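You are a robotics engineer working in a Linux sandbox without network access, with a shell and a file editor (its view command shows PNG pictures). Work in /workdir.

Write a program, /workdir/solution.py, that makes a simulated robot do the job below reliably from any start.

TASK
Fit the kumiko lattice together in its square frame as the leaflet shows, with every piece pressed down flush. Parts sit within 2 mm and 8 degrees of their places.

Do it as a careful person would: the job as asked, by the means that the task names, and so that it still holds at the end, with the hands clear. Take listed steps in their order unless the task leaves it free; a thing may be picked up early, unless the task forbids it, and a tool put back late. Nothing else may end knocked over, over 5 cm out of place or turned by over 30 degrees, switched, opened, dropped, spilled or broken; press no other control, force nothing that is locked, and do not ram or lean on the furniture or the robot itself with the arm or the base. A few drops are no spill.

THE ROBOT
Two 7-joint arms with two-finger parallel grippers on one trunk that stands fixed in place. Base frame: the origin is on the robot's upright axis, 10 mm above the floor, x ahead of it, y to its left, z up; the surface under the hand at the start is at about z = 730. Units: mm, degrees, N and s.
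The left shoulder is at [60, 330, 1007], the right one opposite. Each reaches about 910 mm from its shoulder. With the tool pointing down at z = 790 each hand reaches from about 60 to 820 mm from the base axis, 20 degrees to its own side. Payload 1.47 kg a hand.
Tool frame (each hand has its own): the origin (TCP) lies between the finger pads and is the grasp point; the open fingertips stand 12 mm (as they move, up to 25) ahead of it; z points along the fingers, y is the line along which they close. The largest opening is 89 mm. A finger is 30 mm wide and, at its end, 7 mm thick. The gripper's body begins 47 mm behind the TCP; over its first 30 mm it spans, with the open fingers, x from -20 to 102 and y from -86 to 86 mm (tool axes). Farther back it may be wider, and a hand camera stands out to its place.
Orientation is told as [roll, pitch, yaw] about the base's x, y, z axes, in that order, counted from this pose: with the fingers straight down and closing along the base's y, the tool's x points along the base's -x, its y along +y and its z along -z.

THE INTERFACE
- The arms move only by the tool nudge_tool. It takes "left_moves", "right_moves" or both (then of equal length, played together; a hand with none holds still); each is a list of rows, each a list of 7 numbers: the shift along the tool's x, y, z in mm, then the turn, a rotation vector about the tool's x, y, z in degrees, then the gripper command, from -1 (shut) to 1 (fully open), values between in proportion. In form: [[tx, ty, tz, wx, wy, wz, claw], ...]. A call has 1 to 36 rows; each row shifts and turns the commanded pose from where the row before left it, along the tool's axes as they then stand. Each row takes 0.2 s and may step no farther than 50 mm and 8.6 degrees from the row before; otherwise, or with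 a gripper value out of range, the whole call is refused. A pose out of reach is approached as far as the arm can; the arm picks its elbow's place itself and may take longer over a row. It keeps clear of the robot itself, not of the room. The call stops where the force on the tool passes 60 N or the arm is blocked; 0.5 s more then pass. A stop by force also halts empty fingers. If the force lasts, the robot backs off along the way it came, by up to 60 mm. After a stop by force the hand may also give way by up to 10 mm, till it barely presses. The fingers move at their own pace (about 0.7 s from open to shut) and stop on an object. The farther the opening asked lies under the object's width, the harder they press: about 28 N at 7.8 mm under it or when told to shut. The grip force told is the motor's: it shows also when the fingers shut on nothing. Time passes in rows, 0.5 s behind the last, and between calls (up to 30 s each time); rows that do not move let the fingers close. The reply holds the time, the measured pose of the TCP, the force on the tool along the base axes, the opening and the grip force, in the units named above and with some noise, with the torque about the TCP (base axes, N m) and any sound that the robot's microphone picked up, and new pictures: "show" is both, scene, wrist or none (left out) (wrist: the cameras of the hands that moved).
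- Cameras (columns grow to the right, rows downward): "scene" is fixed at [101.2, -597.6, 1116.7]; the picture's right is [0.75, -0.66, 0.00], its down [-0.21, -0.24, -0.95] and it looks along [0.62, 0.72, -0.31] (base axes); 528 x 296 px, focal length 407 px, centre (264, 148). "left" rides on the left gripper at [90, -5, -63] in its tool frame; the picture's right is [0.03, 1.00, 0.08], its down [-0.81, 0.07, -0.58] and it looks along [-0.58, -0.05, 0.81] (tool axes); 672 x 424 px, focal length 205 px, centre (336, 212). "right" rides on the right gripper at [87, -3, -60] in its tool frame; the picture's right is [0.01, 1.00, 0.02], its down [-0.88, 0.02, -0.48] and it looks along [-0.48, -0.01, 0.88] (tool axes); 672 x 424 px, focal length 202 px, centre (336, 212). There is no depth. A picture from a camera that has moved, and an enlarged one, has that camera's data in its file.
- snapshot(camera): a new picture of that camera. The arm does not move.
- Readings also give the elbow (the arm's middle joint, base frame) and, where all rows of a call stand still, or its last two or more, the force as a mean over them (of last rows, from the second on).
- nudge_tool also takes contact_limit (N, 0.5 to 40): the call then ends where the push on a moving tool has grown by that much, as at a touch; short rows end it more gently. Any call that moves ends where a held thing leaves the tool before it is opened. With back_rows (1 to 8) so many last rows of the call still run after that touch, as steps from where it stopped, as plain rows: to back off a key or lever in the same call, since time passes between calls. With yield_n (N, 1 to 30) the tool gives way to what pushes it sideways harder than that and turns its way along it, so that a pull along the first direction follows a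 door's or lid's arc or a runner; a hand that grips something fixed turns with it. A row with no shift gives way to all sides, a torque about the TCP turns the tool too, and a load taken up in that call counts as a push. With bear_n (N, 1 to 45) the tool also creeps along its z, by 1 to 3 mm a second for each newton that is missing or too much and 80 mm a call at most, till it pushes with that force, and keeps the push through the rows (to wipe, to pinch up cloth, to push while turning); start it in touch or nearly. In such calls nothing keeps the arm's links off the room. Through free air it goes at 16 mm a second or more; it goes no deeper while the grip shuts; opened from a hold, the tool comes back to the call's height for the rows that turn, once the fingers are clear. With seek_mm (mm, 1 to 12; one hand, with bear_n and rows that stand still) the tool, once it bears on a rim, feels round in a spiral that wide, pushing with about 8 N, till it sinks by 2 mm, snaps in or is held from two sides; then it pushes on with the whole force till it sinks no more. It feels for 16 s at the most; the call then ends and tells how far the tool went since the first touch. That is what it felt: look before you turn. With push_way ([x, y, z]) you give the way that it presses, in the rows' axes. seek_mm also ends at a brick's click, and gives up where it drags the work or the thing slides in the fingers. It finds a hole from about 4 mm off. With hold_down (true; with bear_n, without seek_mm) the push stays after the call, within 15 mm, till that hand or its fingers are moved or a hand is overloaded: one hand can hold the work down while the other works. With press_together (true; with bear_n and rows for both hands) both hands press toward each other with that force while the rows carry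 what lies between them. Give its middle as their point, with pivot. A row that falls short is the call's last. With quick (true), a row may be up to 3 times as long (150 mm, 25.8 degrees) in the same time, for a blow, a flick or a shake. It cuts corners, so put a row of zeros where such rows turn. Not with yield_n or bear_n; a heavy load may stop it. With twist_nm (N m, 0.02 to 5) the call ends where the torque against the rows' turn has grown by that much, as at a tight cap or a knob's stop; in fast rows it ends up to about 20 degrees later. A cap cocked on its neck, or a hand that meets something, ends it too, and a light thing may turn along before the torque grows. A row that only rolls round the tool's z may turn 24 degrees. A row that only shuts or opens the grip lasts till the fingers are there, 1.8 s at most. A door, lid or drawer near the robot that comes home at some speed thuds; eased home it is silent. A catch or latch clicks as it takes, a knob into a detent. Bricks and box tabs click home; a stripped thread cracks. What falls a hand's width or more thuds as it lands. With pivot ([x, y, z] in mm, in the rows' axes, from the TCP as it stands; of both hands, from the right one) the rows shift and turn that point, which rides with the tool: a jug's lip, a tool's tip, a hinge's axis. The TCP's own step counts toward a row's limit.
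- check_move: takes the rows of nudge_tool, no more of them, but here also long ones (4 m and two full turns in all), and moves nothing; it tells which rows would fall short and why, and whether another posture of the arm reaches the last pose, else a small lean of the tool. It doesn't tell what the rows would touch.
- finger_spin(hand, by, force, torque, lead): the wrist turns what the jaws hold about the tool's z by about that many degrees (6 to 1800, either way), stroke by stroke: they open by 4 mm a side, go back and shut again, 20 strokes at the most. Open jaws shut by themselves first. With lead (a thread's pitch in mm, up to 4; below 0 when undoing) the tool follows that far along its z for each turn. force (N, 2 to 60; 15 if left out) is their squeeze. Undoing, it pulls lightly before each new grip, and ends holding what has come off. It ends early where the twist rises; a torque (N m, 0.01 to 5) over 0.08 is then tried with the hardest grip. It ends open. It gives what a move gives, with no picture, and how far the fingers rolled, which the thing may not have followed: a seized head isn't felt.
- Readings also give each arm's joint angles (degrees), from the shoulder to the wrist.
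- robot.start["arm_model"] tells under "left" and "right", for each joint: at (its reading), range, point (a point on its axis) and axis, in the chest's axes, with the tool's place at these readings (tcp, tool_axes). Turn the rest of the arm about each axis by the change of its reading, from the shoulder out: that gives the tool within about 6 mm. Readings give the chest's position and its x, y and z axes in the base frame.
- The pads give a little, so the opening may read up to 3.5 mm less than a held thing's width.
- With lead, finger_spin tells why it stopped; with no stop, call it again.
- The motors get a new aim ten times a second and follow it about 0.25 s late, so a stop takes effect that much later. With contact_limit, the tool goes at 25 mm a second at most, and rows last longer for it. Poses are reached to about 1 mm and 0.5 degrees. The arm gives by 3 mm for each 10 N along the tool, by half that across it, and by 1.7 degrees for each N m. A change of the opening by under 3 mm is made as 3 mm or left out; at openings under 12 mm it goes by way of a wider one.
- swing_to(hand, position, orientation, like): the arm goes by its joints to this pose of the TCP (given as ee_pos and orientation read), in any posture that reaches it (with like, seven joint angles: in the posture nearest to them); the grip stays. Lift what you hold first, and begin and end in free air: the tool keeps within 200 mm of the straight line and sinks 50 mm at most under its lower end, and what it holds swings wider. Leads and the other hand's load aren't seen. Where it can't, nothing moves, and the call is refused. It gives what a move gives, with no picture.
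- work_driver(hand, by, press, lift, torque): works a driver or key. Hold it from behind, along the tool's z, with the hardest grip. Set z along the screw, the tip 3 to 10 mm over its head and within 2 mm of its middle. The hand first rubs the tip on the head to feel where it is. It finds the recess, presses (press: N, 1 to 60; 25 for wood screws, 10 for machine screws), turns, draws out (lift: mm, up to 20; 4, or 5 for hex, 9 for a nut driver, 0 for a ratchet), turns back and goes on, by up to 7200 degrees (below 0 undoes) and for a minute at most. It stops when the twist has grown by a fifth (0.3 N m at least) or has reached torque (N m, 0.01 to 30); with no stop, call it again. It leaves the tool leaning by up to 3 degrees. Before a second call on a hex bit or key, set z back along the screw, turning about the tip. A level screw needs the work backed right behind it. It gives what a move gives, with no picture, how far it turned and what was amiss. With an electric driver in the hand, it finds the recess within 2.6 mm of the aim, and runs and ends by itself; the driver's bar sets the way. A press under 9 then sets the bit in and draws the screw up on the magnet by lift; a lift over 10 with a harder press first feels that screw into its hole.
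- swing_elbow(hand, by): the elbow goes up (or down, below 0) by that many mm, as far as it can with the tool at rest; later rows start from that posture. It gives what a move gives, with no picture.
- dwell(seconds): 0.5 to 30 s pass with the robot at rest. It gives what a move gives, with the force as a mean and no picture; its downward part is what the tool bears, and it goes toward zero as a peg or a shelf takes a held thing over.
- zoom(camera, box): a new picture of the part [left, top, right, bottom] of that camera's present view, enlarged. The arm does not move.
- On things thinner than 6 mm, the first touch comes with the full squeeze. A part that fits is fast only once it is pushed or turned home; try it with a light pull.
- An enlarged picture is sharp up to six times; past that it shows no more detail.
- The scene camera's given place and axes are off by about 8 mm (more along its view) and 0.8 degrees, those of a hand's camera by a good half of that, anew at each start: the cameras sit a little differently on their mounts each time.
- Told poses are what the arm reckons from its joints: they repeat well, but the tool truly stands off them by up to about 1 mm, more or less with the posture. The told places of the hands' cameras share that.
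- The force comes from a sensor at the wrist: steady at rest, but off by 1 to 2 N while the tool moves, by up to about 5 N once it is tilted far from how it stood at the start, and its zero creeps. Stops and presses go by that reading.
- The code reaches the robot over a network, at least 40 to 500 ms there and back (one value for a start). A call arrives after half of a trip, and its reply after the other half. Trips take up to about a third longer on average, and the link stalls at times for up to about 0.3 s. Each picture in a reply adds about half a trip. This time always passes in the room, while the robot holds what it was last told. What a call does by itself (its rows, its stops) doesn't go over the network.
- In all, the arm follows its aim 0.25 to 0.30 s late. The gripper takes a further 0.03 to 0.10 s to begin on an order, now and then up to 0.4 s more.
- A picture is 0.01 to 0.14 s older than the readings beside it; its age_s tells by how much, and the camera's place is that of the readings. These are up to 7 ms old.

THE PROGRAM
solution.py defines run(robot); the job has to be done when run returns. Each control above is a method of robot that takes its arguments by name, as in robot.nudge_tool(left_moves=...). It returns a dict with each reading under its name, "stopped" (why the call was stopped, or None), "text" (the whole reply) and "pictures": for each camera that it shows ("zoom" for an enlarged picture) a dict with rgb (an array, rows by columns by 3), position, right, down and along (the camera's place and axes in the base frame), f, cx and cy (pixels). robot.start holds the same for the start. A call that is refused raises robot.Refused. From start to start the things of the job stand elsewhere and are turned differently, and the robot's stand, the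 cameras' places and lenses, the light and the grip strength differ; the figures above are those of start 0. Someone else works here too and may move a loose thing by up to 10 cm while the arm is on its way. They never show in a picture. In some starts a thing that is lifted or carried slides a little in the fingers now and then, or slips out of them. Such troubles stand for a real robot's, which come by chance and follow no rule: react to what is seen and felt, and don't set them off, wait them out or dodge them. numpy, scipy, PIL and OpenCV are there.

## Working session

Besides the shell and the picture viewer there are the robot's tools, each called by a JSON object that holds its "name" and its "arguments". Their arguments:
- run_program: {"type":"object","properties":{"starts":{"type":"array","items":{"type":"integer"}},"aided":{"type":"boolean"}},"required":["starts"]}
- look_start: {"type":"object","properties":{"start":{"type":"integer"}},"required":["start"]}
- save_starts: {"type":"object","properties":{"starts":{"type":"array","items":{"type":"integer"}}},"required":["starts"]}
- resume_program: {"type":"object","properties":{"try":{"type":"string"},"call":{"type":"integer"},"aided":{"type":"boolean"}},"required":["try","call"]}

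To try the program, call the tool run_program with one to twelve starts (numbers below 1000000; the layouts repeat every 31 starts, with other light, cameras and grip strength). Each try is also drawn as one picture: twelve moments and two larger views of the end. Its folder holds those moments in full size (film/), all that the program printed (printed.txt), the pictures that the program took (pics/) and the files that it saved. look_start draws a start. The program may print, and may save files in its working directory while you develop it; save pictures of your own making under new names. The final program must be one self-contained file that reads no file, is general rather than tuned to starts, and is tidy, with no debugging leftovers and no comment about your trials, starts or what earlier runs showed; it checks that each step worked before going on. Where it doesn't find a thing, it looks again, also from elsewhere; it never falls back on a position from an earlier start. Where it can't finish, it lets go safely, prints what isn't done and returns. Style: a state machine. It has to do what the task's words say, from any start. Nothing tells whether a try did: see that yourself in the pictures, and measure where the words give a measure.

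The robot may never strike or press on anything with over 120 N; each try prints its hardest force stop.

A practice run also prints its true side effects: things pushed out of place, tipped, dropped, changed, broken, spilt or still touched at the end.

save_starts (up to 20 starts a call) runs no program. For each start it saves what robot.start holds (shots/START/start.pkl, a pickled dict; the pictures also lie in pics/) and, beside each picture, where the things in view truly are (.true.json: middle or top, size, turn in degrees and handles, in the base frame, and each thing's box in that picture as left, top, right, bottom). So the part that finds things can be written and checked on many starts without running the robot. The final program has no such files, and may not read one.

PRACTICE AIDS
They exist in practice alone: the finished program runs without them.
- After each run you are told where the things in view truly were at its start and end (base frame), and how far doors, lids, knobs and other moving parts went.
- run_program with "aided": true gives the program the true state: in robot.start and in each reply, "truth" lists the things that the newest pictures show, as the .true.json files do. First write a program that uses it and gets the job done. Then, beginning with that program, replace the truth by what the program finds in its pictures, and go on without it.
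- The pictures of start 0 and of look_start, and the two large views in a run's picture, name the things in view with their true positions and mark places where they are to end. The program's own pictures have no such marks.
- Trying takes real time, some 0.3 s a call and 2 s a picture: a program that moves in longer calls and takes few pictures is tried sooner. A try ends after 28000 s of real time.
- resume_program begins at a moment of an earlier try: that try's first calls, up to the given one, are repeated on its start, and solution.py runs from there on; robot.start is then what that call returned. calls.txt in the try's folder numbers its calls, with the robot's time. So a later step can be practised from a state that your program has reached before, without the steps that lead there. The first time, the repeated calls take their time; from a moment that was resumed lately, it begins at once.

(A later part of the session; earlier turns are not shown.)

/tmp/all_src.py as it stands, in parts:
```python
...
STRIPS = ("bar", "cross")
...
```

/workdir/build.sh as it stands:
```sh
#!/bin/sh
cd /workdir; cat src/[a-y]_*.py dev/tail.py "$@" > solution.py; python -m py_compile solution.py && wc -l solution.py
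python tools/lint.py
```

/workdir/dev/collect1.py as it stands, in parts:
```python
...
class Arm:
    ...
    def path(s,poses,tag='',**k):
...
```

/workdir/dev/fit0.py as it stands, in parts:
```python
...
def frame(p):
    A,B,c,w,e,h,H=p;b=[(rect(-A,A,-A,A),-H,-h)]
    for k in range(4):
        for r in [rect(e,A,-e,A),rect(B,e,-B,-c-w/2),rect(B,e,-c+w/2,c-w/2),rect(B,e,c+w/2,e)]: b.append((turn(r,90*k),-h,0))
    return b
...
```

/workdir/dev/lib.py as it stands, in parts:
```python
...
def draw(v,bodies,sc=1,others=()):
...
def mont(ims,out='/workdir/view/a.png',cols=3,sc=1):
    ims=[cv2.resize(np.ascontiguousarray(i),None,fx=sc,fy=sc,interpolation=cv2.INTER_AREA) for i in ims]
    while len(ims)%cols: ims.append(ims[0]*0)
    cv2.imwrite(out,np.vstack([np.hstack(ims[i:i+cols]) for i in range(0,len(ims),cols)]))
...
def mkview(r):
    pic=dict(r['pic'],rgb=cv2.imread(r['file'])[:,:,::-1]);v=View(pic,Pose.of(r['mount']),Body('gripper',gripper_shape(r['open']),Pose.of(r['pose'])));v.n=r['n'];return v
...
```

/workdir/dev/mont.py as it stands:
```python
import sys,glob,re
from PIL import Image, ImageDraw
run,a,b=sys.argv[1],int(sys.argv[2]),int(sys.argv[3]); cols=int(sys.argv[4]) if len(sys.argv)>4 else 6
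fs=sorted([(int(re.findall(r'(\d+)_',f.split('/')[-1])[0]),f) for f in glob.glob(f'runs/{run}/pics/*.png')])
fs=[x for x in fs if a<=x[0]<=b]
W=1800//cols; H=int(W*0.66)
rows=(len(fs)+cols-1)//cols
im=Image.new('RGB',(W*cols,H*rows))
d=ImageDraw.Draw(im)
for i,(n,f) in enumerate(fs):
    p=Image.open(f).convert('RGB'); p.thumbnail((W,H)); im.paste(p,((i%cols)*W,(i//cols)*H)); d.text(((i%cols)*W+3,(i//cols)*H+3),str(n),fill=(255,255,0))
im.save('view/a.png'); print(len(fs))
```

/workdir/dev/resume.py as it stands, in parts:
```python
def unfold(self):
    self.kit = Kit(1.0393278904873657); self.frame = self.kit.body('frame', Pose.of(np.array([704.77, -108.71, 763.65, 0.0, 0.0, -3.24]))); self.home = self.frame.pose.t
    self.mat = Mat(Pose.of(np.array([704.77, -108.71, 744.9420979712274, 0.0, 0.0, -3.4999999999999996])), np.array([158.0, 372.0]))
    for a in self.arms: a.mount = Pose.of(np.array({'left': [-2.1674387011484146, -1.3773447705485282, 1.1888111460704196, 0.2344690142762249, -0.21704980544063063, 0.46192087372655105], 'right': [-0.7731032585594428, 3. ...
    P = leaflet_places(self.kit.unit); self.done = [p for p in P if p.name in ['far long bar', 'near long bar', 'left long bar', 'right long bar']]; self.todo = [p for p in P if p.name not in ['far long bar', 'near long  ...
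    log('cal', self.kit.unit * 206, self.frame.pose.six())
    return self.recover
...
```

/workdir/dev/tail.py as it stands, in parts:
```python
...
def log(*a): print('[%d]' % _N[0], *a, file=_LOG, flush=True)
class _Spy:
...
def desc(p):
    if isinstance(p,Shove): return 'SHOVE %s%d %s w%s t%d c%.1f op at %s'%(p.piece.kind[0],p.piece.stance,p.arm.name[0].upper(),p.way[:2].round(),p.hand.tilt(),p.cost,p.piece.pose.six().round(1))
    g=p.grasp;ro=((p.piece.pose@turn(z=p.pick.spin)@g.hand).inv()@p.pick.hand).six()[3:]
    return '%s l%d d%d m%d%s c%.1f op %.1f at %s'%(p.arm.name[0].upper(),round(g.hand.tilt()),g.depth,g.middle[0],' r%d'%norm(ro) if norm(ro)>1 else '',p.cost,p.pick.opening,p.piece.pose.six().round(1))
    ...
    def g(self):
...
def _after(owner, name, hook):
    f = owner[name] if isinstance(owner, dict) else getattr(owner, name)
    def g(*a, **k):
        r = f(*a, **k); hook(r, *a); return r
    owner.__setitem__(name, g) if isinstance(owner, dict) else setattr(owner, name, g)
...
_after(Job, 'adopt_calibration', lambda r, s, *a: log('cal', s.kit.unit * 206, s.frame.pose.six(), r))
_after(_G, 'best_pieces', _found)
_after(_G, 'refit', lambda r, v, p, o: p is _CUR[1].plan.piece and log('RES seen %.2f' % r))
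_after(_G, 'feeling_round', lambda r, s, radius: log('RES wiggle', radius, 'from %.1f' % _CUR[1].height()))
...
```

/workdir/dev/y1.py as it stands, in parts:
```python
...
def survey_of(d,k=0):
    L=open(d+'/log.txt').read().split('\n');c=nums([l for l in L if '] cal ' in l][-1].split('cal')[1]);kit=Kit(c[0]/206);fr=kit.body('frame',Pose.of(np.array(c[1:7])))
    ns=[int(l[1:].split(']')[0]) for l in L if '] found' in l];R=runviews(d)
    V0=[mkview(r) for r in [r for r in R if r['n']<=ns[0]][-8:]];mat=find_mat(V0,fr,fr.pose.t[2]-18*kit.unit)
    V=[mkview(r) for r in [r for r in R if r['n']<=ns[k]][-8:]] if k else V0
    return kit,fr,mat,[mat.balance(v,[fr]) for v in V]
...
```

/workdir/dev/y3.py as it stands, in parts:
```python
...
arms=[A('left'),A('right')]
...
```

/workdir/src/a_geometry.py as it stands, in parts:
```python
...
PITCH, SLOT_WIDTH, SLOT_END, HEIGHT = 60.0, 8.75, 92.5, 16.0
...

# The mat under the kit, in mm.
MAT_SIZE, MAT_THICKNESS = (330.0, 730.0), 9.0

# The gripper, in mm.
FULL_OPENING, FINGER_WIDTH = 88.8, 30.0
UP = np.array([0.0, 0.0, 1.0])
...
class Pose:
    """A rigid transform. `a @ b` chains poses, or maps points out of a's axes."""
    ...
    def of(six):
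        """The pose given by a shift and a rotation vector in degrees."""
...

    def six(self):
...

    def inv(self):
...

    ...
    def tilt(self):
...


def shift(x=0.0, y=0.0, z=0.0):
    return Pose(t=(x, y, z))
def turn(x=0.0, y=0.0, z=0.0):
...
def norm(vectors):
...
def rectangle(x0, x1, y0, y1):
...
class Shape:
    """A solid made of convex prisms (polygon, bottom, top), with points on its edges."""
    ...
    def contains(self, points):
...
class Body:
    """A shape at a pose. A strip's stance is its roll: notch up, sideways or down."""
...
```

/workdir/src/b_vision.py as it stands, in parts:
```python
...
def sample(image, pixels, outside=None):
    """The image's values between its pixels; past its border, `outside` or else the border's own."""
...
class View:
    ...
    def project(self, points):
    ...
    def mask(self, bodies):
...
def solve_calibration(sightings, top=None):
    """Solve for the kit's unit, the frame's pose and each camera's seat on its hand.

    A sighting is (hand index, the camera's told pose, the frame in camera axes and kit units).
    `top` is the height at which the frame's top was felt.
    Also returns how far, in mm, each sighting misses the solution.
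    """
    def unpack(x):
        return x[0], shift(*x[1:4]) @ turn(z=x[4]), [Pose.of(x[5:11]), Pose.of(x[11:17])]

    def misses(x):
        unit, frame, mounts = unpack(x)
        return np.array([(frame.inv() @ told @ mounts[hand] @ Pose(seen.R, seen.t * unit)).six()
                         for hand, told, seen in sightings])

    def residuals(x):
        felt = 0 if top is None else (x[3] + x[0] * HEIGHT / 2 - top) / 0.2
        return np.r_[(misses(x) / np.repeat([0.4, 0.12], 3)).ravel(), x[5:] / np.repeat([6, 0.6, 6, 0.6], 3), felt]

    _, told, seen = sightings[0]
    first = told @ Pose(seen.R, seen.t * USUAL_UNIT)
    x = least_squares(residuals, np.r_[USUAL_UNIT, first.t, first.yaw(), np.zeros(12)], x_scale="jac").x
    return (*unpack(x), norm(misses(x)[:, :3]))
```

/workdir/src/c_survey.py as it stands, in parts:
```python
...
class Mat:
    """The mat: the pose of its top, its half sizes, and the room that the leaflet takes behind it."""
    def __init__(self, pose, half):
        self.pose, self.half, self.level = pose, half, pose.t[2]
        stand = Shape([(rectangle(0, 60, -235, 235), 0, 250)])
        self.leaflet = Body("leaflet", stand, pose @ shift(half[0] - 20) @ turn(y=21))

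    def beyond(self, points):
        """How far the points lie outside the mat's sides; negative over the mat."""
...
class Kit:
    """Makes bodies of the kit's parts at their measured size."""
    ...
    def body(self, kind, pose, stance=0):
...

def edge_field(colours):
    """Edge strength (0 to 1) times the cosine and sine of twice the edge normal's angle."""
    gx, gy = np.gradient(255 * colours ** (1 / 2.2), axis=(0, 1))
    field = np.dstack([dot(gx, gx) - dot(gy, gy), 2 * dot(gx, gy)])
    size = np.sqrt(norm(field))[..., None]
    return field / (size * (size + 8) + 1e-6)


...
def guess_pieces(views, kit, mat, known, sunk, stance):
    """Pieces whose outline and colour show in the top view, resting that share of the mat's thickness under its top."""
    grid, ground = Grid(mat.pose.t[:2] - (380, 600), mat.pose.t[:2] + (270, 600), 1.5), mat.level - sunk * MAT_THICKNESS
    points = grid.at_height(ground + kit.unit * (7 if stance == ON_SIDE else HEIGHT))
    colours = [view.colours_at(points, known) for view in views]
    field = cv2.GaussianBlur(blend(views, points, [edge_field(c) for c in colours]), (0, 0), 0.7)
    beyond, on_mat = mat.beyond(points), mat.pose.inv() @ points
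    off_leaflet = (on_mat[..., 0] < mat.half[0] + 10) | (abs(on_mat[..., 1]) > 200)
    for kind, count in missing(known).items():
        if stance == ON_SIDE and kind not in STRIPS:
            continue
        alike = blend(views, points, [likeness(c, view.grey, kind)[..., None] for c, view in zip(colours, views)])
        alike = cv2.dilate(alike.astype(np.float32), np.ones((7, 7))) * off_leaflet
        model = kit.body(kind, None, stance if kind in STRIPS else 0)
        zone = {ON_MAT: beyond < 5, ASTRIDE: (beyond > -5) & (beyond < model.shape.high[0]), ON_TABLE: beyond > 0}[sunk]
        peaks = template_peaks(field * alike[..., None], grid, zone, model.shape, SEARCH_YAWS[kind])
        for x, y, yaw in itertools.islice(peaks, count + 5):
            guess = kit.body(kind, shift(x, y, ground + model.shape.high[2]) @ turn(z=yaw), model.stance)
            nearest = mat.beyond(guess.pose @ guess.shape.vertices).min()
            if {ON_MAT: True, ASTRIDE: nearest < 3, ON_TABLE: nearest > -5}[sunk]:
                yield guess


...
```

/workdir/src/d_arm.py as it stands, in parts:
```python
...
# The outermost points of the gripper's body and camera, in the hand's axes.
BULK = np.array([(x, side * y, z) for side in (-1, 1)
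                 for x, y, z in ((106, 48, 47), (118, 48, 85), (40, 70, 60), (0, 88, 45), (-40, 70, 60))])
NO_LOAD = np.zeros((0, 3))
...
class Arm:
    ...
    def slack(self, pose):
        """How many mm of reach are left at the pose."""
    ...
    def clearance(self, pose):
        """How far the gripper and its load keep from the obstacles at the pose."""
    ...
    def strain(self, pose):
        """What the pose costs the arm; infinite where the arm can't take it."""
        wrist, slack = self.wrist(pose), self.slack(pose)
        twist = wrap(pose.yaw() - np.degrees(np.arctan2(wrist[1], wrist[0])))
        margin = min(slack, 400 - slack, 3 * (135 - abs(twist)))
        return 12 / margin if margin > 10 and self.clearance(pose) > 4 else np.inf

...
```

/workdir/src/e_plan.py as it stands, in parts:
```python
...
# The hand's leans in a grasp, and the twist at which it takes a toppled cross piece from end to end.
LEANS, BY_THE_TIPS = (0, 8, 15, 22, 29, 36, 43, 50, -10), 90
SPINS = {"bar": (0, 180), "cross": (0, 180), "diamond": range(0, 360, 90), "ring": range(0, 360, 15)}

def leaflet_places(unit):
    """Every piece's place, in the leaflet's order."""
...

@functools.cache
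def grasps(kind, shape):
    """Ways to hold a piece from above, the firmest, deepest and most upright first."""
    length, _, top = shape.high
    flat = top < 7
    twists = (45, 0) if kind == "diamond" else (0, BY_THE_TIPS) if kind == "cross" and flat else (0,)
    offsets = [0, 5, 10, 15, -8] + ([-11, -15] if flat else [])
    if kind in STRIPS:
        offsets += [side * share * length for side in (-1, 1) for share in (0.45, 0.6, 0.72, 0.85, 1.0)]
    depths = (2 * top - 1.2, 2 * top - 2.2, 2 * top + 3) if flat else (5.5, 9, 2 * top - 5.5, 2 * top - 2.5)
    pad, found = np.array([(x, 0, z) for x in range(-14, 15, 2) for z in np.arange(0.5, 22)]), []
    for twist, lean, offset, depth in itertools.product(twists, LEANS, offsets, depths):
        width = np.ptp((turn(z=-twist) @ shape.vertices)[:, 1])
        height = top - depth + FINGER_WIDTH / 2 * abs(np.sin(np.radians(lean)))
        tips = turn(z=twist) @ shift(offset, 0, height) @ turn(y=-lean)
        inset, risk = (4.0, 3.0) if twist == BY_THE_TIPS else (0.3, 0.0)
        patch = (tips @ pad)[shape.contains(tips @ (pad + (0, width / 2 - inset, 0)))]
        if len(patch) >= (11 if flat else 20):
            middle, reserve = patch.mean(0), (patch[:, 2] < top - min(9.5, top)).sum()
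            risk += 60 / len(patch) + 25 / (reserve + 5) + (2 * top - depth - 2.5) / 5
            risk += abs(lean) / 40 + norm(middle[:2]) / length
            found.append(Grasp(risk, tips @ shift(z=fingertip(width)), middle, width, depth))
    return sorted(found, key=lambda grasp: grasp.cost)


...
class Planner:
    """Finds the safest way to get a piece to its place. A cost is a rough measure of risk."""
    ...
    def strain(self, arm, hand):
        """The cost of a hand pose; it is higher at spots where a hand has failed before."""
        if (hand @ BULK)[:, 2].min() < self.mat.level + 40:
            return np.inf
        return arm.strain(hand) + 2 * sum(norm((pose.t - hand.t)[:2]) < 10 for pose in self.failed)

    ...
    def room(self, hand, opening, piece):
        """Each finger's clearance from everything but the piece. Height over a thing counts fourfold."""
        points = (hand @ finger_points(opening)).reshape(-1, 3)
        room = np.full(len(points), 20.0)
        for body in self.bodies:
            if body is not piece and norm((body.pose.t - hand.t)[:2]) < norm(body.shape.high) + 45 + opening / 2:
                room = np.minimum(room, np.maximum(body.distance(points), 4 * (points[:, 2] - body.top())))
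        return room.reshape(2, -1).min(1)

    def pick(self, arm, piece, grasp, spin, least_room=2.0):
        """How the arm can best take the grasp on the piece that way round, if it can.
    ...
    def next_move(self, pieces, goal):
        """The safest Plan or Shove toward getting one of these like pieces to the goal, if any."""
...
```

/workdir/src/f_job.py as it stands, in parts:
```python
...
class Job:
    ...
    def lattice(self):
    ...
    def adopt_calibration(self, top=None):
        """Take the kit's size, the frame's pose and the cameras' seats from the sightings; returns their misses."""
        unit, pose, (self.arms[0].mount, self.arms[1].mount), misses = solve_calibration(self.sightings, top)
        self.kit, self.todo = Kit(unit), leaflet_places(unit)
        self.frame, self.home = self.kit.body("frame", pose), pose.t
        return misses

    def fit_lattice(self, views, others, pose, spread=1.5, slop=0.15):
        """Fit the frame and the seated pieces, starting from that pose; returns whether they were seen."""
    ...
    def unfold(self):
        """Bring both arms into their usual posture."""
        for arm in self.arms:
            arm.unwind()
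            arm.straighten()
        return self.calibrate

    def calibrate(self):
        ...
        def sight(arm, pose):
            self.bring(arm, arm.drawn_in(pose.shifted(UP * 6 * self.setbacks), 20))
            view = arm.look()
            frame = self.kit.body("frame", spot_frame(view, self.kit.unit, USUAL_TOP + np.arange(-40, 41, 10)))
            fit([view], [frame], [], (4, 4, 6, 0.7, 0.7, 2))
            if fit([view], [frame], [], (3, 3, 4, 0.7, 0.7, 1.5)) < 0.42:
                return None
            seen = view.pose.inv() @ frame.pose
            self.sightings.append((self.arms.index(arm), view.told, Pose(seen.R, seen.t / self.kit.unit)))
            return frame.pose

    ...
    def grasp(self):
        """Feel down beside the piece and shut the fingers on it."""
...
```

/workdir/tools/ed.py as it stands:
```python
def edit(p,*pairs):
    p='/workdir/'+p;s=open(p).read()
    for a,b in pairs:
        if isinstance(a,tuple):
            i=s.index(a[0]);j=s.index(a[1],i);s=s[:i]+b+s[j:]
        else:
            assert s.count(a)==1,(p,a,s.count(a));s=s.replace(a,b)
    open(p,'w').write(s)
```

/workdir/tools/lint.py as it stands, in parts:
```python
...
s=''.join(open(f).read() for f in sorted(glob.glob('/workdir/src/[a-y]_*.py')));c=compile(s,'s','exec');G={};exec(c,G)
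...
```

```bash
cd /workdir && python3 - <<'EOF'
import sys; sys.path.insert(0,'tools')
from ed import edit
edit('src/a_geometry.py',
("""# The mat under the kit, in mm.
MAT_SIZE, MAT_THICKNESS = (330.0, 730.0), 9.0
""","""# The mat under the kit and the leaflet behind it, in mm.
MAT_SIZE, MAT_THICKNESS, LEAFLET_SIZE = (330.0, 730.0), 9.0, 426.0
"""))
edit('src/b_vision.py',
("""    A sighting is (hand index, the camera's told pose, the frame in camera axes and kit units).""",
 """    A sighting is (hand index, view, the frame in camera axes and kit units)."""),
("""        return np.array([(frame.inv() @ told @ mounts[hand] @ Pose(seen.R, seen.t * unit)).six()
                         for hand, told, seen in sightings])""",
"""        return np.array([(frame.inv() @ view.told @ mounts[hand] @ Pose(seen.R, seen.t * unit)).six()
                         for hand, view, seen in sightings])"""),
("""    _, told, seen = sightings[0]
    first = told @""","""    _, view, seen = sightings[0]
    first = view.told @"""))
edit('src/c_survey.py',
("""        self.pose, self.half, self.level = pose, half, pose.t[2]
        stand = Shape([(rectangle(0, 60, -235, 235), 0, 250)])
        self.leaflet = Body("leaflet", stand, pose @ shift(half[0] - 20) @ turn(y=21))
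""","""        self.pose, self.half, self.level, self.leaflet = pose, half, pose.t[2], None
"""),
("""def edge_field(colours):""","""def find_leaflet(views, mat):
    \"\"\"The leaflet, with a margin round it: the leaning sheet whose foot and sides stand out pale behind the mat.\"\"\"
    half, margin = LEAFLET_SIZE / 2, 12.0
    rim = np.array([(0, y, 0) for y in range(-195, 200, 26)]
                   + [(0, y, z) for y in (-half, half) for z in range(10, 160, 15)])
    inward = np.where(rim[:, 2:] > 0, rim * (0, -1 / half, 0), UP)
    blues = [np.where(view.mask([view.gripper]), np.nan, np.log(view.image[..., 2] + 0.004)) for view in views]
    random, best = np.random.default_rng(0), np.tile([mat.half[0] + 10, 0, -MAT_THICKNESS, 0, 28], (20, 1))
    for reach in (1, 0.5, 0.25, 0.12, 0.06):
        poses = best.repeat(60, 0) + reach * random.normal(0, (16, 12, 0, 3, 5), (1200, 5))
        axes = Rotation.from_euler("ZY", poses[:, 3:], degrees=True).as_matrix().transpose(0, 2, 1)
        inner, outer = (mat.pose @ ((rim + side * (2 + 8 * reach) * inward) @ axes + poses[:, None, :3])
                        for side in (1, -1))
        steps = [sample(blue, view.project(inner), np.nan) - sample(blue, view.project(outer), np.nan)
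                 for view, blue in zip(views, blues)]
        best = poses[np.argsort(-np.nansum(np.tanh(steps), (0, 2)))[:20]]
    room = Shape([(rectangle(-margin, 80, -half - margin, half + margin), -margin, LEAFLET_SIZE)])
    return Body("leaflet", room, mat.pose @ shift(*best[0, :3]) @ turn(z=best[0, 3]) @ turn(y=best[0, 4]))


def edge_field(colours):"""),
("""    beyond, on_mat = mat.beyond(points), mat.pose.inv() @ points
    off_leaflet = (on_mat[..., 0] < mat.half[0] + 10) | (abs(on_mat[..., 1]) > 200)
""","""    beyond, on_leaflet = mat.beyond(points), mat.leaflet.pose.inv() @ points
    off_leaflet = (on_leaflet[..., 0] < -5) | (abs(on_leaflet[..., 1]) > LEAFLET_SIZE / 2 - 5)
"""))
edit('src/d_arm.py',
("""BULK = np.array([(x, side * y, z) for side in (-1, 1)
                 for x, y, z in ((106, 48, 47), (118, 48, 85), (40, 70, 60), (0, 88, 45), (-40, 70, 60))])""",
"""BULK = np.array([(106, 16, 47), (106, 48, 47), (118, 48, 85), (75, 55, 52), (40, 70, 60), (0, 88, 45), (-40, 70, 60)])
BULK = np.r_[BULK, BULK * (1, -1, 1)]"""),
("""        margin = min(slack, 400 - slack, 3 * (135 - abs(twist)))
        return 12 / margin if margin > 10 and self.clearance(pose) > 4 else np.inf""",
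"""        margin = min(slack, 400 - slack, 3 * (135 - abs(twist)), 2 * self.clearance(pose))
        return 12 / margin if margin > 10 else np.inf"""))
edit('src/e_plan.py',
("""SPINS = {""","""# How wide the fingers stand, in kit units, when they pinch a hoop's wall.
WALLS = {"diamond": 4.4, "ring": 7.4}
SPINS = {"""),
("""    twists = (45, 0) if kind == "diamond" else (0, BY_THE_TIPS) if kind == "cross" and flat else (0,)
""",""),
("""    for twist, lean, offset, depth in itertools.product(twists, LEANS, offsets, depths):
        width = np.ptp((turn(z=-twist) @ shape.vertices)[:, 1])
        height = top - depth + FINGER_WIDTH / 2 * abs(np.sin(np.radians(lean)))
        tips = turn(z=twist) @ shift(offset, 0, height) @ turn(y=-lean)
        inset, risk = (4.0, 3.0) if twist == BY_THE_TIPS else (0.3, 0.0)
        patch = (tips @ pad)[shape.contains(tips @ (pad + (0, width / 2 - inset, 0)))]
        if len(patch) >= (11 if flat else 20):
""","""    for (twist, wall), lean, offset, depth in itertools.product(grasp_lines(kind, flat), LEANS, offsets, depths):
        span = np.ptp((turn(z=-twist) @ shape.vertices)[:, 1])
        width = WALLS[kind] * 2 * top / HEIGHT if wall else span
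        height = top - depth + FINGER_WIDTH / 2 * abs(np.sin(np.radians(lean)))
        tips = turn(z=twist) @ shift(offset, wall * (span - width) / 2, height) @ turn(y=-lean)
        inset, risk = (4.0, 3.0) if twist == BY_THE_TIPS else (0.3, 1.5 * abs(wall))
        outward = np.array([0, wall or 1, 0])
        patch = (tips @ pad)[shape.contains(tips @ (pad + outward * (width / 2 - inset)))]
        if len(patch) >= (11 if flat else 20) and not shape.contains(tips @ (pad - outward * (width / 2 + 0.5))).any():
"""),
("""@functools.cache
def grasps(""","""def grasp_lines(kind, flat):
    \"\"\"The twists at which the fingers can close on a piece, each with the wall to pinch, or 0 to span the whole.\"\"\"
    twists = (45, 0) if kind == "diamond" else (0, BY_THE_TIPS) if kind == "cross" and flat else (0,)
    return [(twist, 0) for twist in twists] + [(twists[0], wall) for wall in (-1, 1) if kind in WALLS]


@functools.cache
def grasps("""),
("""        if (hand @ BULK)[:, 2].min() < self.mat.level + 40:
""","""        by_the_frame = norm((hand.t - self.lattice[0].pose.t)[:2]) < 280
        if (hand @ BULK)[:, 2].min() < self.mat.level + (40 if by_the_frame else 27):
"""),
("""        for body in self.bodies:
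            if body is not piece and norm""","""        for body in [*self.bodies, self.mat.leaflet]:
            if body is not piece and norm"""))
edit('src/f_job.py',
("""        self.frame, self.home = self.kit.body("frame", pose), pose.t
""","""        self.frame, self.home = self.kit.body("frame", pose), pose.t
        for hand, view, _ in self.sightings:
            view.pose = view.told @ self.arms[hand].mount
"""),
("self.arms.index(arm), view.told, Pose","self.arms.index(arm), view, Pose"),
("""                for arm in self.arms:
                    arm.obstacles""","""                self.mat.leaflet = find_leaflet(views + [view for _, view, _ in self.sightings], self.mat)
                for arm in self.arms:
                    arm.obstacles"""))
edit('dev/tail.py',("_after(_G, 'best_pieces', _found)","_after(_G, 'best_pieces', _found)\n_after(_G, 'find_leaflet', lambda r, v, m: log('leaflet', (shift(-m.half[0]) @ m.pose.inv() @ r.pose).six(), 'mat', m.pose.six(), m.half))"))
edit('dev/y1.py',("    V=[mkview(r) for r in [r for r in R if r['n']<=ns[k]]","    mat.leaflet=find_leaflet(V0,mat)\n    V=[mkview(r) for r in [r for r in R if r['n']<=ns[k]]"))
edit('dev/lib.py',("NS=[]","""NS=[]
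_mi=Mat.__init__
def _mi2(s,p,h):
    _mi(s,p,h);s.leaflet=Body('leaflet',Shape([(rectangle(-12,80,-225,225),-12,426)]),p@shift(h[0]+6,0,-9)@turn(y=28))
Mat.__init__=_mi2"""))
EOF
./build.sh; cd dev; cat > k4.py <<'EOF'
from y3 import *
D=pickle.load(open('k3.pkl','rb'));ims=[];o=[]
for k in sorted(D,key=lambda k:int(k.split('start')[1])%31):
    u,f,m,h,C,S=D[k];mat=Mat(Pose.of(m),h);V=[mkview(r) for r in C+S];t=time.time()
    L=find_leaflet(V,mat);o.append((shift(-h[0])@mat.pose.inv()@L.pose).six())
    if k[4:] in('start160','start14','start21','start158'): ims.append(draw(V[0],[L],1.3)[::-1,::-1])
o=np.array(o);print(o.min(0),o.max(0),time.time()-t);mont(ims,cols=2)
mat.leaflet=L
u,f,m,h,b=pickle.load(open('k1.pkl','rb'));kit=Kit(u);fr=kit.body('frame',Pose.of(f));b=kit.body('diamond',Pose.of(b))
P=leaflet_places(u);known=[fr]+[kit.body(p.kind,fr.pose@p.pose,p.stance) for p in P[:15]]
for a in arms: a.obstacles=[L]
for k in WALLS:
    t=time.time();G=grasps(k,kit.body(k,None).shape);W=[g for g in G if g.width<20];print(k,len(G),len(W),time.time()-t,[(round(g.cost,1),round(g.hand.tilt()),round(g.depth),round(g.middle[0])) for g in W[::2]])
p0=b.pose;rng=np.random.default_rng(0)
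for i in range(8):
    t=time.time();p=Planner(arms,mat,fr.pose.t,known,[b],[]).next_move([b],fr.pose@P[15].pose)
    print(p and (desc(p),p.then,'w%.0f'%p.grasp.width,'slack %.0f clr %.0f'%(p.arm.slack(p.pick.hand),p.arm.clearance(p.pick.hand))),'%.1fs'%(time.time()-t))
    b.pose=p0@Pose.of(rng.normal(0,(2,2,1,2,2,3)))
EOF
python3 k4.py
```

```text
1888 solution.py
LINT ok
[  2.39 -17.46  -9.    -0.25  24.25  -2.17] [35.15 21.3  -9.    0.57 29.67  1.03] 0.189666748046875
diamond 306 30 0.07904171943664551 [(np.float64(7.5), 36, 11, 16), (np.float64(7.8), 43, 11, 15), (np.float64(7.9), 50, 11, 15), (np.float64(9.9), 22, 9, 13), (np.float64(10.3), 29, 9, 16), (np.float64(10.3), 29, 9, 12), (np.float64(10.7), 36, 9, 15), (np.float64(10.7), 36, 9, 12), (np.float64(10.9), 43, 9, 15), (np.float64(10.9), 43, 9, 18), (np.float64(11.0), 50, 9, 15), (np.float64(11.1), 50, 9, 18), (np.float64(11.4), 15, 6, 13), (np.float64(12.3), 22, 6, 15), (np.float64(12.3), 22, 6, -19)]
ring 104 8 0.09668135643005371 [(np.float64(8.6), 43, 11, 0), (np.float64(11.5), 36, 9, 0), (np.float64(11.7), 43, 9, 0), (np.float64(11.8), 50, 9, 0)]
('L l50 d11 m-15 c10.0', 'carry', 'w5', 'slack 14 clr 14') 3.3s
('L l50 d11 m-15 c10.0', 'carry', 'w5', 'slack 13 clr 13') 3.3s
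('L l50 d11 m-15 c9.7', 'carry', 'w5', 'slack 21 clr 19') 3.2s
('L l50 d11 m-15 c9.7', 'carry', 'w5', 'slack 20 clr 14') 3.2s
None 3.9s
('L l50 d11 m-15 c9.8', 'carry', 'w5', 'slack 18 clr 17') 3.2s
('L l50 d11 m-15 c10.2', 'carry', 'w5', 'slack 11 clr 11') 3.2s
None 4.0s
```

View /workdir/view/a.png

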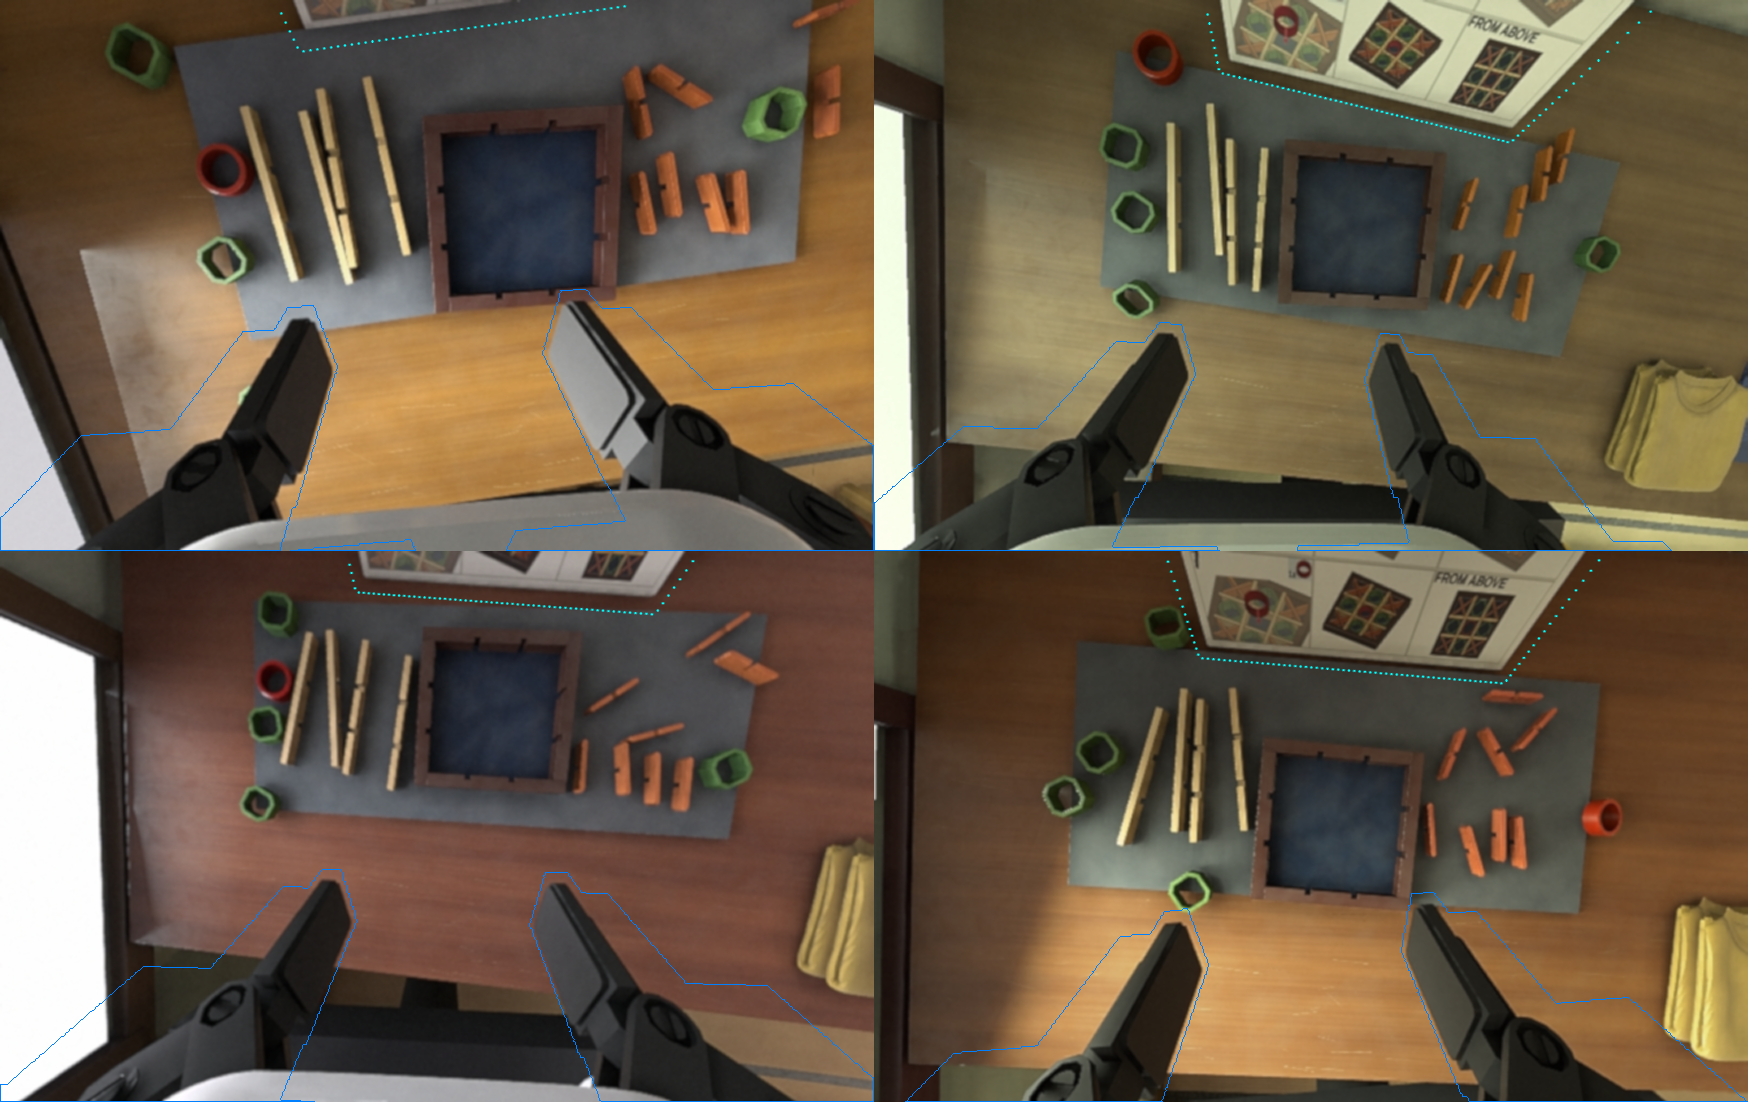

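```bash
cd /workdir && python3 - <<'EOF'
import sys; sys.path.insert(0,'tools')
from ed import edit
edit('src/e_plan.py',("43, 50, -10), 90","43, 50, 57, -10), 90"))
EOF
./build.sh; cd dev; python3 k4.py | cut -c1-200; cat ../tools/sum.py; (python3 y3.py 0 6 > /tmp/y3a.txt & python3 y3.py 6 12 > /tmp/y3b.txt; wait); cat /tmp/y3a.txt /tmp/y3b.txt
```

```text
1888 solution.py
LINT ok
[  2.39 -17.46  -9.    -0.25  24.25  -2.17] [35.15 21.3  -9.    0.57 29.67  1.03] 0.17255139350891113
diamond 332 34 0.08086252212524414 [(np.float64(7.5), 36, 11, 16), (np.float64(7.8), 43, 11, 15), (np.float64(7.9), 50, 11, 15), (np.float64(9.9), 22, 9, 13), (np.float64(10.3), 29, 9, 16), (np.float6
ring 113 10 0.09556245803833008 [(np.float64(8.6), 43, 11, 0), (np.float64(11.5), 36, 9, 0), (np.float64(11.7), 43, 9, 0), (np.float64(11.8), 50, 9, 0), (np.float64(11.9), 57, 9, 0)]
('L l50 d11 m-15 c10.0', 'carry', 'w5', 'slack 14 clr 14') 3.2s
('L l50 d11 m-15 c10.0', 'carry', 'w5', 'slack 13 clr 13') 3.2s
('L l50 d11 m-15 c9.7', 'carry', 'w5', 'slack 21 clr 19') 3.1s
('L l50 d11 m-15 c9.7', 'carry', 'w5', 'slack 20 clr 14') 3.1s
('L l57 d9 m-15 c13.0', 'carry', 'w5', 'slack 24 clr 13') 3.7s
('L l50 d11 m-15 c9.8', 'carry', 'w5', 'slack 18 clr 17') 3.1s
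('L l50 d11 m-15 c10.2', 'carry', 'w5', 'slack 11 clr 11') 3.2s
('L l57 d9 m-15 c13.1', 'carry', 'w5', 'slack 21 clr 11') 3.8s
import sys,re
for l in sys.stdin:
    h=l.split(' ',2);P=h[-1].strip().split(' | ')
    print(h[0],h[1],'R',l.count('RELAY'),[p for p in P if 'FAIL' in p or 'SHOVE' in p or 'NUDGE' in p or any(float(c)>7 for c in re.findall(r' c(\d+\.\d)',p)) or ' d5' in p or ' d9' in p or ' r' in p[6:]])
0 9s frlcp: RELAY R l8 d16 m-2 c4.3 > L l22 d16 m0 c2.4 | nllcp: RELAY R l8 d16 m3 c4.8 > L l0 d16 m0 c1.1
1 6s 
2 5s r: R l0 d11 m0 c5.0
3 11s nlb: L l0 d11 m45 c5.3 | nrlcp: R l29 d14 m3 r10 c5.4 | r: L l0 d11 m0 c5.2
4 12s 
5 9s nlb: RELAY L l0 d14 m-84 c3.3 > R l0 d14 m0 c1.2 | nllcp: RELAY R l15 d14 m-20 c4.3 > L l0 d14 m0 c1.1 | r: L l29 d11 m0 c7.2
6 6s 
7 27s nlb: SHOVE b0 L w[-55.  -7.] t19 c7.0 > RELAY L l0 d16 m-93 c3.1 > L l0 d16 m0 c1.1 | nllcp: RELAY R l0 d16 m-24 c3.4 > L l0 d16 m0 c1.1
8 9s nlucp: R l15 d14 m-3 c5.1 | r: R l0 d11 m0 c5.2
9 11s nrucp: R l0 d13 m-26 c6.0
10 48s nlb: NUDGE [ -3. -35.] L l15 d16 m-103 c5.1 > L l8 d16 m-67 c2.4 | flucp: RELAY R l0 d16 m0 c5.1 > L l29 d16 m-14 c3.9 | frucp: R l22 d16 m20 c5.6 | nrucp: SHOVE f0 L w[ 3. 27.] t10 c6.9 > R l15 d16 m-11 c3.3 | rd: L l43 d13 m0 c6.5
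11 10s frlcp: RELAY R l0 d15 m0 c4.1 > L l22 d15 m0 c2.9 | rd: L l50 d15 m0 c5.4 | r: R l50 d15 m0 c5.2
```

```bash
cd /workdir; grep "STATE inspect" runs/031_start21/log.txt | tail -5; cd dev && python3 mkresume.py 031_start21 485 && cd .. && cat > dev/walls.py <<'EOF'

_grasps = grasps
def grasps(kind, shape): return [g for g in _grasps(kind, shape) if kind in STRIPS or g.width < 20]
EOF
./build.sh dev/resume.py dev/walls.py
```

```text
[388] STATE inspect near left upper cross piece
[412] STATE inspect near right upper cross piece
[437] STATE inspect far diamond
[460] STATE inspect near diamond
[483] STATE inspect left diamond
['far long bar', 'near long bar', 'left long bar', 'right long bar', 'far left lower cross piece', 'far right lower cross piece', 'near left lower cross piece', 'near right lower cross piece', 'far left upper cross piece', 'far right upper cross piece', 'near left upper cross piece', 'near right upper cross piece', 'far diamond', 'near diamond', 'left diamond']
1906 solution.py
LINT ok
```

{"name": "resume_program", "arguments": {"try": "031_start21", "call": 485}}

```text
start 21: the program crashed; ended at 986 s after 3 calls; force stops 0; side effects: none; picture: runs/032_start21/film.png
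truly, at the start (base frame, mm): lattice frame middle [624.0, 33.0, 753.0], turned 82.0 degrees; long bar middle [719.0, 161.0, 748.0], turned -179.0 degrees; long bar middle [707.0, 217.0, 748.0], turned -7.0 degrees; long bar middle [722.0, 239.0, 748.0], turned -8.0 degrees; long bar middle [704.0, 292.0, 748.0], turned -20.0 degrees; cross piece middle [713.0, -134.0, 748.0], turned -25.0 degrees; cross piece middle [713.0, -197.0, 748.0], turned 28.0 degrees; cross piece middle [789.0, -225.0, 748.0], turned -97.0 degrees; cross piece middle [742.0, -253.0, 748.0], turned -45.0 degrees; cross piece middle [610.0, -99.0, 748.0], turned 2.0 degrees; cross piece middle [576.0, -159.0, 748.0], turned -166.0 degrees; cross piece middle [597.0, -199.0, 748.0], turned 177.0 degrees; cross piece middle [585.0, -225.0, 748.0], turned -177.0 degrees; green diamond middle [545.0, 238.0, 748.0], turned -15.0 degrees; green diamond middle [684.0, 393.0, 748.0], turned -112.0 degrees; green diamond middle [739.0, 345.0, 748.0], turned 166.0 degrees
truly, at the end (base frame, mm): lattice frame middle [624.0, 33.0, 753.0], turned 82.0 degrees; long bar middle [655.0, 29.0, 758.0], turned -98.0 degrees; long bar middle [594.0, 38.0, 758.0], turned -98.0 degrees; long bar middle [629.0, 64.0, 758.0], turned -8.0 degrees; long bar middle [620.0, 3.0, 758.0], turned -8.0 degrees; cross piece middle [695.0, 85.0, 758.0], turned 37.0 degrees; cross piece middle [572.0, 104.0, 758.0], turned -54.0 degrees; cross piece middle [554.0, -19.0, 758.0], turned -143.0 degrees; cross piece middle [676.0, -37.0, 758.0], turned -53.0 degrees; cross piece middle [554.0, -19.0, 758.0], turned 127.0 degrees; cross piece middle [695.0, 85.0, 758.0], turned 127.0 degrees; cross piece middle [572.0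, 104.0, 758.0], turned -143.0 degrees; cross piece middle [677.0, -37.0, 758.0], turned -144.0 degrees; green diamond middle [686.0, 25.0, 758.0], turned 82.0 degrees; green diamond middle [563.0, 43.0, 758.0], turned -8.0 degrees; green diamond middle [634.0, 95.0, 758.0], turned 82.0 degrees
Traceback (most recent call last):
  File "solution.py", line 1903, in run
    _run2(robot)
    ~~~~~^^^^^^^
  File "solution.py", line 1887, in run
    try: _run(_Spy(robot))
         ~~~~^^^^^^^^^^^^^
  File "solution.py", line 1795, in run
    Job(robot).run()
    ~~~~~~~~~~~~~~^^
  File "solution.py", line 1346, in run
    state = state()
  File "solution.py", line 1852, in g
    try: r = f(self)
             ~^^^^^^
  File "solution.py", line 1768, in recover
    arm.park()
    ~~~~~~~~^^
  File "solution.py", line 963, in park
    self.travel(hand_pose((520, 220 * self.side, 980)), min(self.pose.t[2] + 70, 980))
    ~~~~~~~~~~~^^^^^^^^^^^^^^^^^^^^^^^^^^^^^^^^^^^^^^^^^^^^^^^^^^^^^^^^^^^^^^^^^^^^^^^
  File "solution.py", line 886, in travel
    way = [self.drawn_in(Pose.of(x[:6]) @ turn(z=x[6])) for x in np.linspace(start, end, count + 1)[1:-1]]
           ~~~~~~~~~~~~~^^^^^^^^^^^^^^^^^^^^^^^^^^^^^^^
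  File "solution.py", line 833, in drawn_in
    if min(self.slack(pose), self.clearance(pose)) > margin:
                             ~~~~~~~~~~~~~~^^^^^^
  File "solution.py", line 821, in clearance
    return min((body.distance(pose @ np.r_[BULK, self.load]).min() for body in self.obstacles), default=np.inf)
  File "solution.py", line 821, in <genexpr>
    return min((body.distance(pose @ np.r_[BULK, self.load]).min() for body in self.obstacles), default=np.inf)
                ^^^^^^^^^^^^^
AttributeError: 'NoneType' object has no attribute 'distance'
```

```bash
cd /workdir && python3 - <<'EOF'
import sys; sys.path.insert(0,'tools')
from ed import edit
edit('dev/mkresume.py',("    for a in self.arms: a.mount","    self.mat.leaflet = Body('leaflet', Shape([(rectangle(-12, 80, -225, 225), -12, 426)]), Pose.of(np.array({mat.leaflet.pose.six().tolist()})))\n    for a in self.arms: a.mount"))
edit('dev/y1.py',("find_leaflet(V0,mat)","find_leaflet(V0+[mkview(dict(r,mount={q['hand']:q['mount'] for q in R}[r['hand']])) for r in R[:9]],mat)"))
EOF
cd dev && python3 mkresume.py 031_start21 485 >/dev/null && cd .. && ./build.sh dev/resume.py dev/walls.py
```

```text
1907 solution.py
LINT ok
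```

{"name": "resume_program", "arguments": {"try": "031_start21", "call": 485}}

```text
start 21: the program ran to its end; ended at 1127 s after 77 calls; force stops 0; side effects: none; picture: runs/033_start21/film.png
truly, at the start (base frame, mm): lattice frame middle [624.0, 33.0, 753.0], turned 82.0 degrees; long bar middle [719.0, 161.0, 748.0], turned -179.0 degrees; long bar middle [707.0, 217.0, 748.0], turned -7.0 degrees; long bar middle [722.0, 239.0, 748.0], turned -8.0 degrees; long bar middle [704.0, 292.0, 748.0], turned -20.0 degrees; cross piece middle [713.0, -134.0, 748.0], turned -25.0 degrees; cross piece middle [713.0, -197.0, 748.0], turned 28.0 degrees; cross piece middle [789.0, -225.0, 748.0], turned -97.0 degrees; cross piece middle [742.0, -253.0, 748.0], turned -45.0 degrees; cross piece middle [610.0, -99.0, 748.0], turned 2.0 degrees; cross piece middle [576.0, -159.0, 748.0], turned -166.0 degrees; cross piece middle [597.0, -199.0, 748.0], turned 177.0 degrees; cross piece middle [585.0, -225.0, 748.0], turned -177.0 degrees; green diamond middle [545.0, 238.0, 748.0], turned -15.0 degrees; green diamond middle [684.0, 393.0, 748.0], turned -112.0 degrees; green diamond middle [739.0, 345.0, 748.0], turned 166.0 degrees
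truly, at the end (base frame, mm): lattice frame middle [624.0, 33.0, 753.0], turned 82.0 degrees; long bar middle [655.0, 29.0, 758.0], turned -98.0 degrees; long bar middle [594.0, 38.0, 758.0], turned -98.0 degrees; long bar middle [629.0, 64.0, 758.0], turned -8.0 degrees; long bar middle [620.0, 2.0, 758.0], turned -8.0 degrees; cross piece middle [695.0, 86.0, 758.0], turned 36.0 degrees; cross piece middle [572.0, 104.0, 758.0], turned -53.0 degrees; cross piece middle [554.0, -19.0, 758.0], turned -143.0 degrees; cross piece middle [676.0, -37.0, 758.0], turned -53.0 degrees; cross piece middle [554.0, -19.0, 758.0], turned 127.0 degrees; cross piece middle [695.0, 85.0, 758.0], turned 127.0 degrees; cross piece middle [572.0, 104.0, 758.0], turned -143.0 degrees; cross piece middle [677.0, -37.0, 758.0], turned -144.0 degrees; green diamond middle [686.0, 25.0, 758.0], turned 82.0 degrees; green diamond middle [563.0, 43.0, 758.0], turned -8.0 degrees; green diamond middle [634.0, 95.0, 758.0], turned 82.0 degrees
The lattice is complete.
```

```bash
cd /workdir; grep -v "^\[[0-9]*\]   \. \|  fit" runs/033_start21/log.txt | cut -c1-170; python3 dev/mont.py 033_start21 0 2000 6; ls runs/033_start21/pics/*.png | tail -9
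```

```text
[0] cal 212.79565561314823 [623.43  34.04 758.25   0.     0.    -8.24]
[0] STATE recover None
[5] STATE choose None
[5] STATE survey None
[23] found 2 [('d', 0, 0.6), ('r', 0, 0.58)] [('d', 0, 0.02), ('d', 0, 0.0)]
[23] STATE choose None
[23] STATE approach right diamond
[23] plan L l50 d11 m-15 c9.9 op 13.5 at [905.2 248.4 744.    5.9   8.5  57.1]
[25] RES seen 0.69
[25] STATE grasp right diamond
[30] STATE carry right diamond
[32] STATE line_up right diamond
[34] held vs plan [-0.4  -0.77  0.62 -0.1  -0.29 -0.41] off [-0.98 -1.07 20.7  -0.32 -0.   -0.26]
[34] STATE let_in right diamond
[36] RES sank to [ 0.05 -0.21 11.01 -0.07  0.39  0.17]
[36] STATE release right diamond
[38] STATE press right diamond
[44] RES press 0.3
[44] STATE inspect right diamond
[46] RES inspect [ 0.01 -0.18 -0.21  0.04 -0.08  0.58] 0.88
[46] STATE choose right diamond
[46] STATE approach ring
[46] plan R l36 d9 m0 c12.9 op 16.6 at [ 612.6 -355.4  744.4   13.1   -1.4    0.1]
[50] RES seen 0.60
[50] STATE grasp ring
[55] STATE carry ring
[57] STATE line_up ring
[59] held vs plan [-0.29  0.89 -0.02  0.21 -0.5  -0.  ] off [-0.2   1.88 21.69  0.27 -0.29  0.1 ]
[59] STATE let_in ring
[61] RES sank to [-0.11  0.22  8.64 -0.05  0.01  0.17]
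[61] STATE release ring
[63] STATE press ring
[69] RES press -0.3
[69] STATE inspect ring
[71] RES inspect [ 0.22  0.1  -1.1   0.06  1.14  0.  ] 0.74
[71] STATE choose ring
[71] STATE review ring
[73] NOTE review [0.99 0.99 1.   1.  ]
[73] STATE finish ring
[75] END real 145
20
runs/033_start21/pics/564_zoom.png
runs/033_start21/pics/572_left.png
runs/033_start21/pics/573_zoom.png
runs/033_start21/pics/585_zoom.png
runs/033_start21/pics/589_zoom.png
runs/033_start21/pics/598_right.png
runs/033_start21/pics/599_zoom.png
runs/033_start21/pics/611_zoom.png
runs/033_start21/pics/613_zoom.png
```

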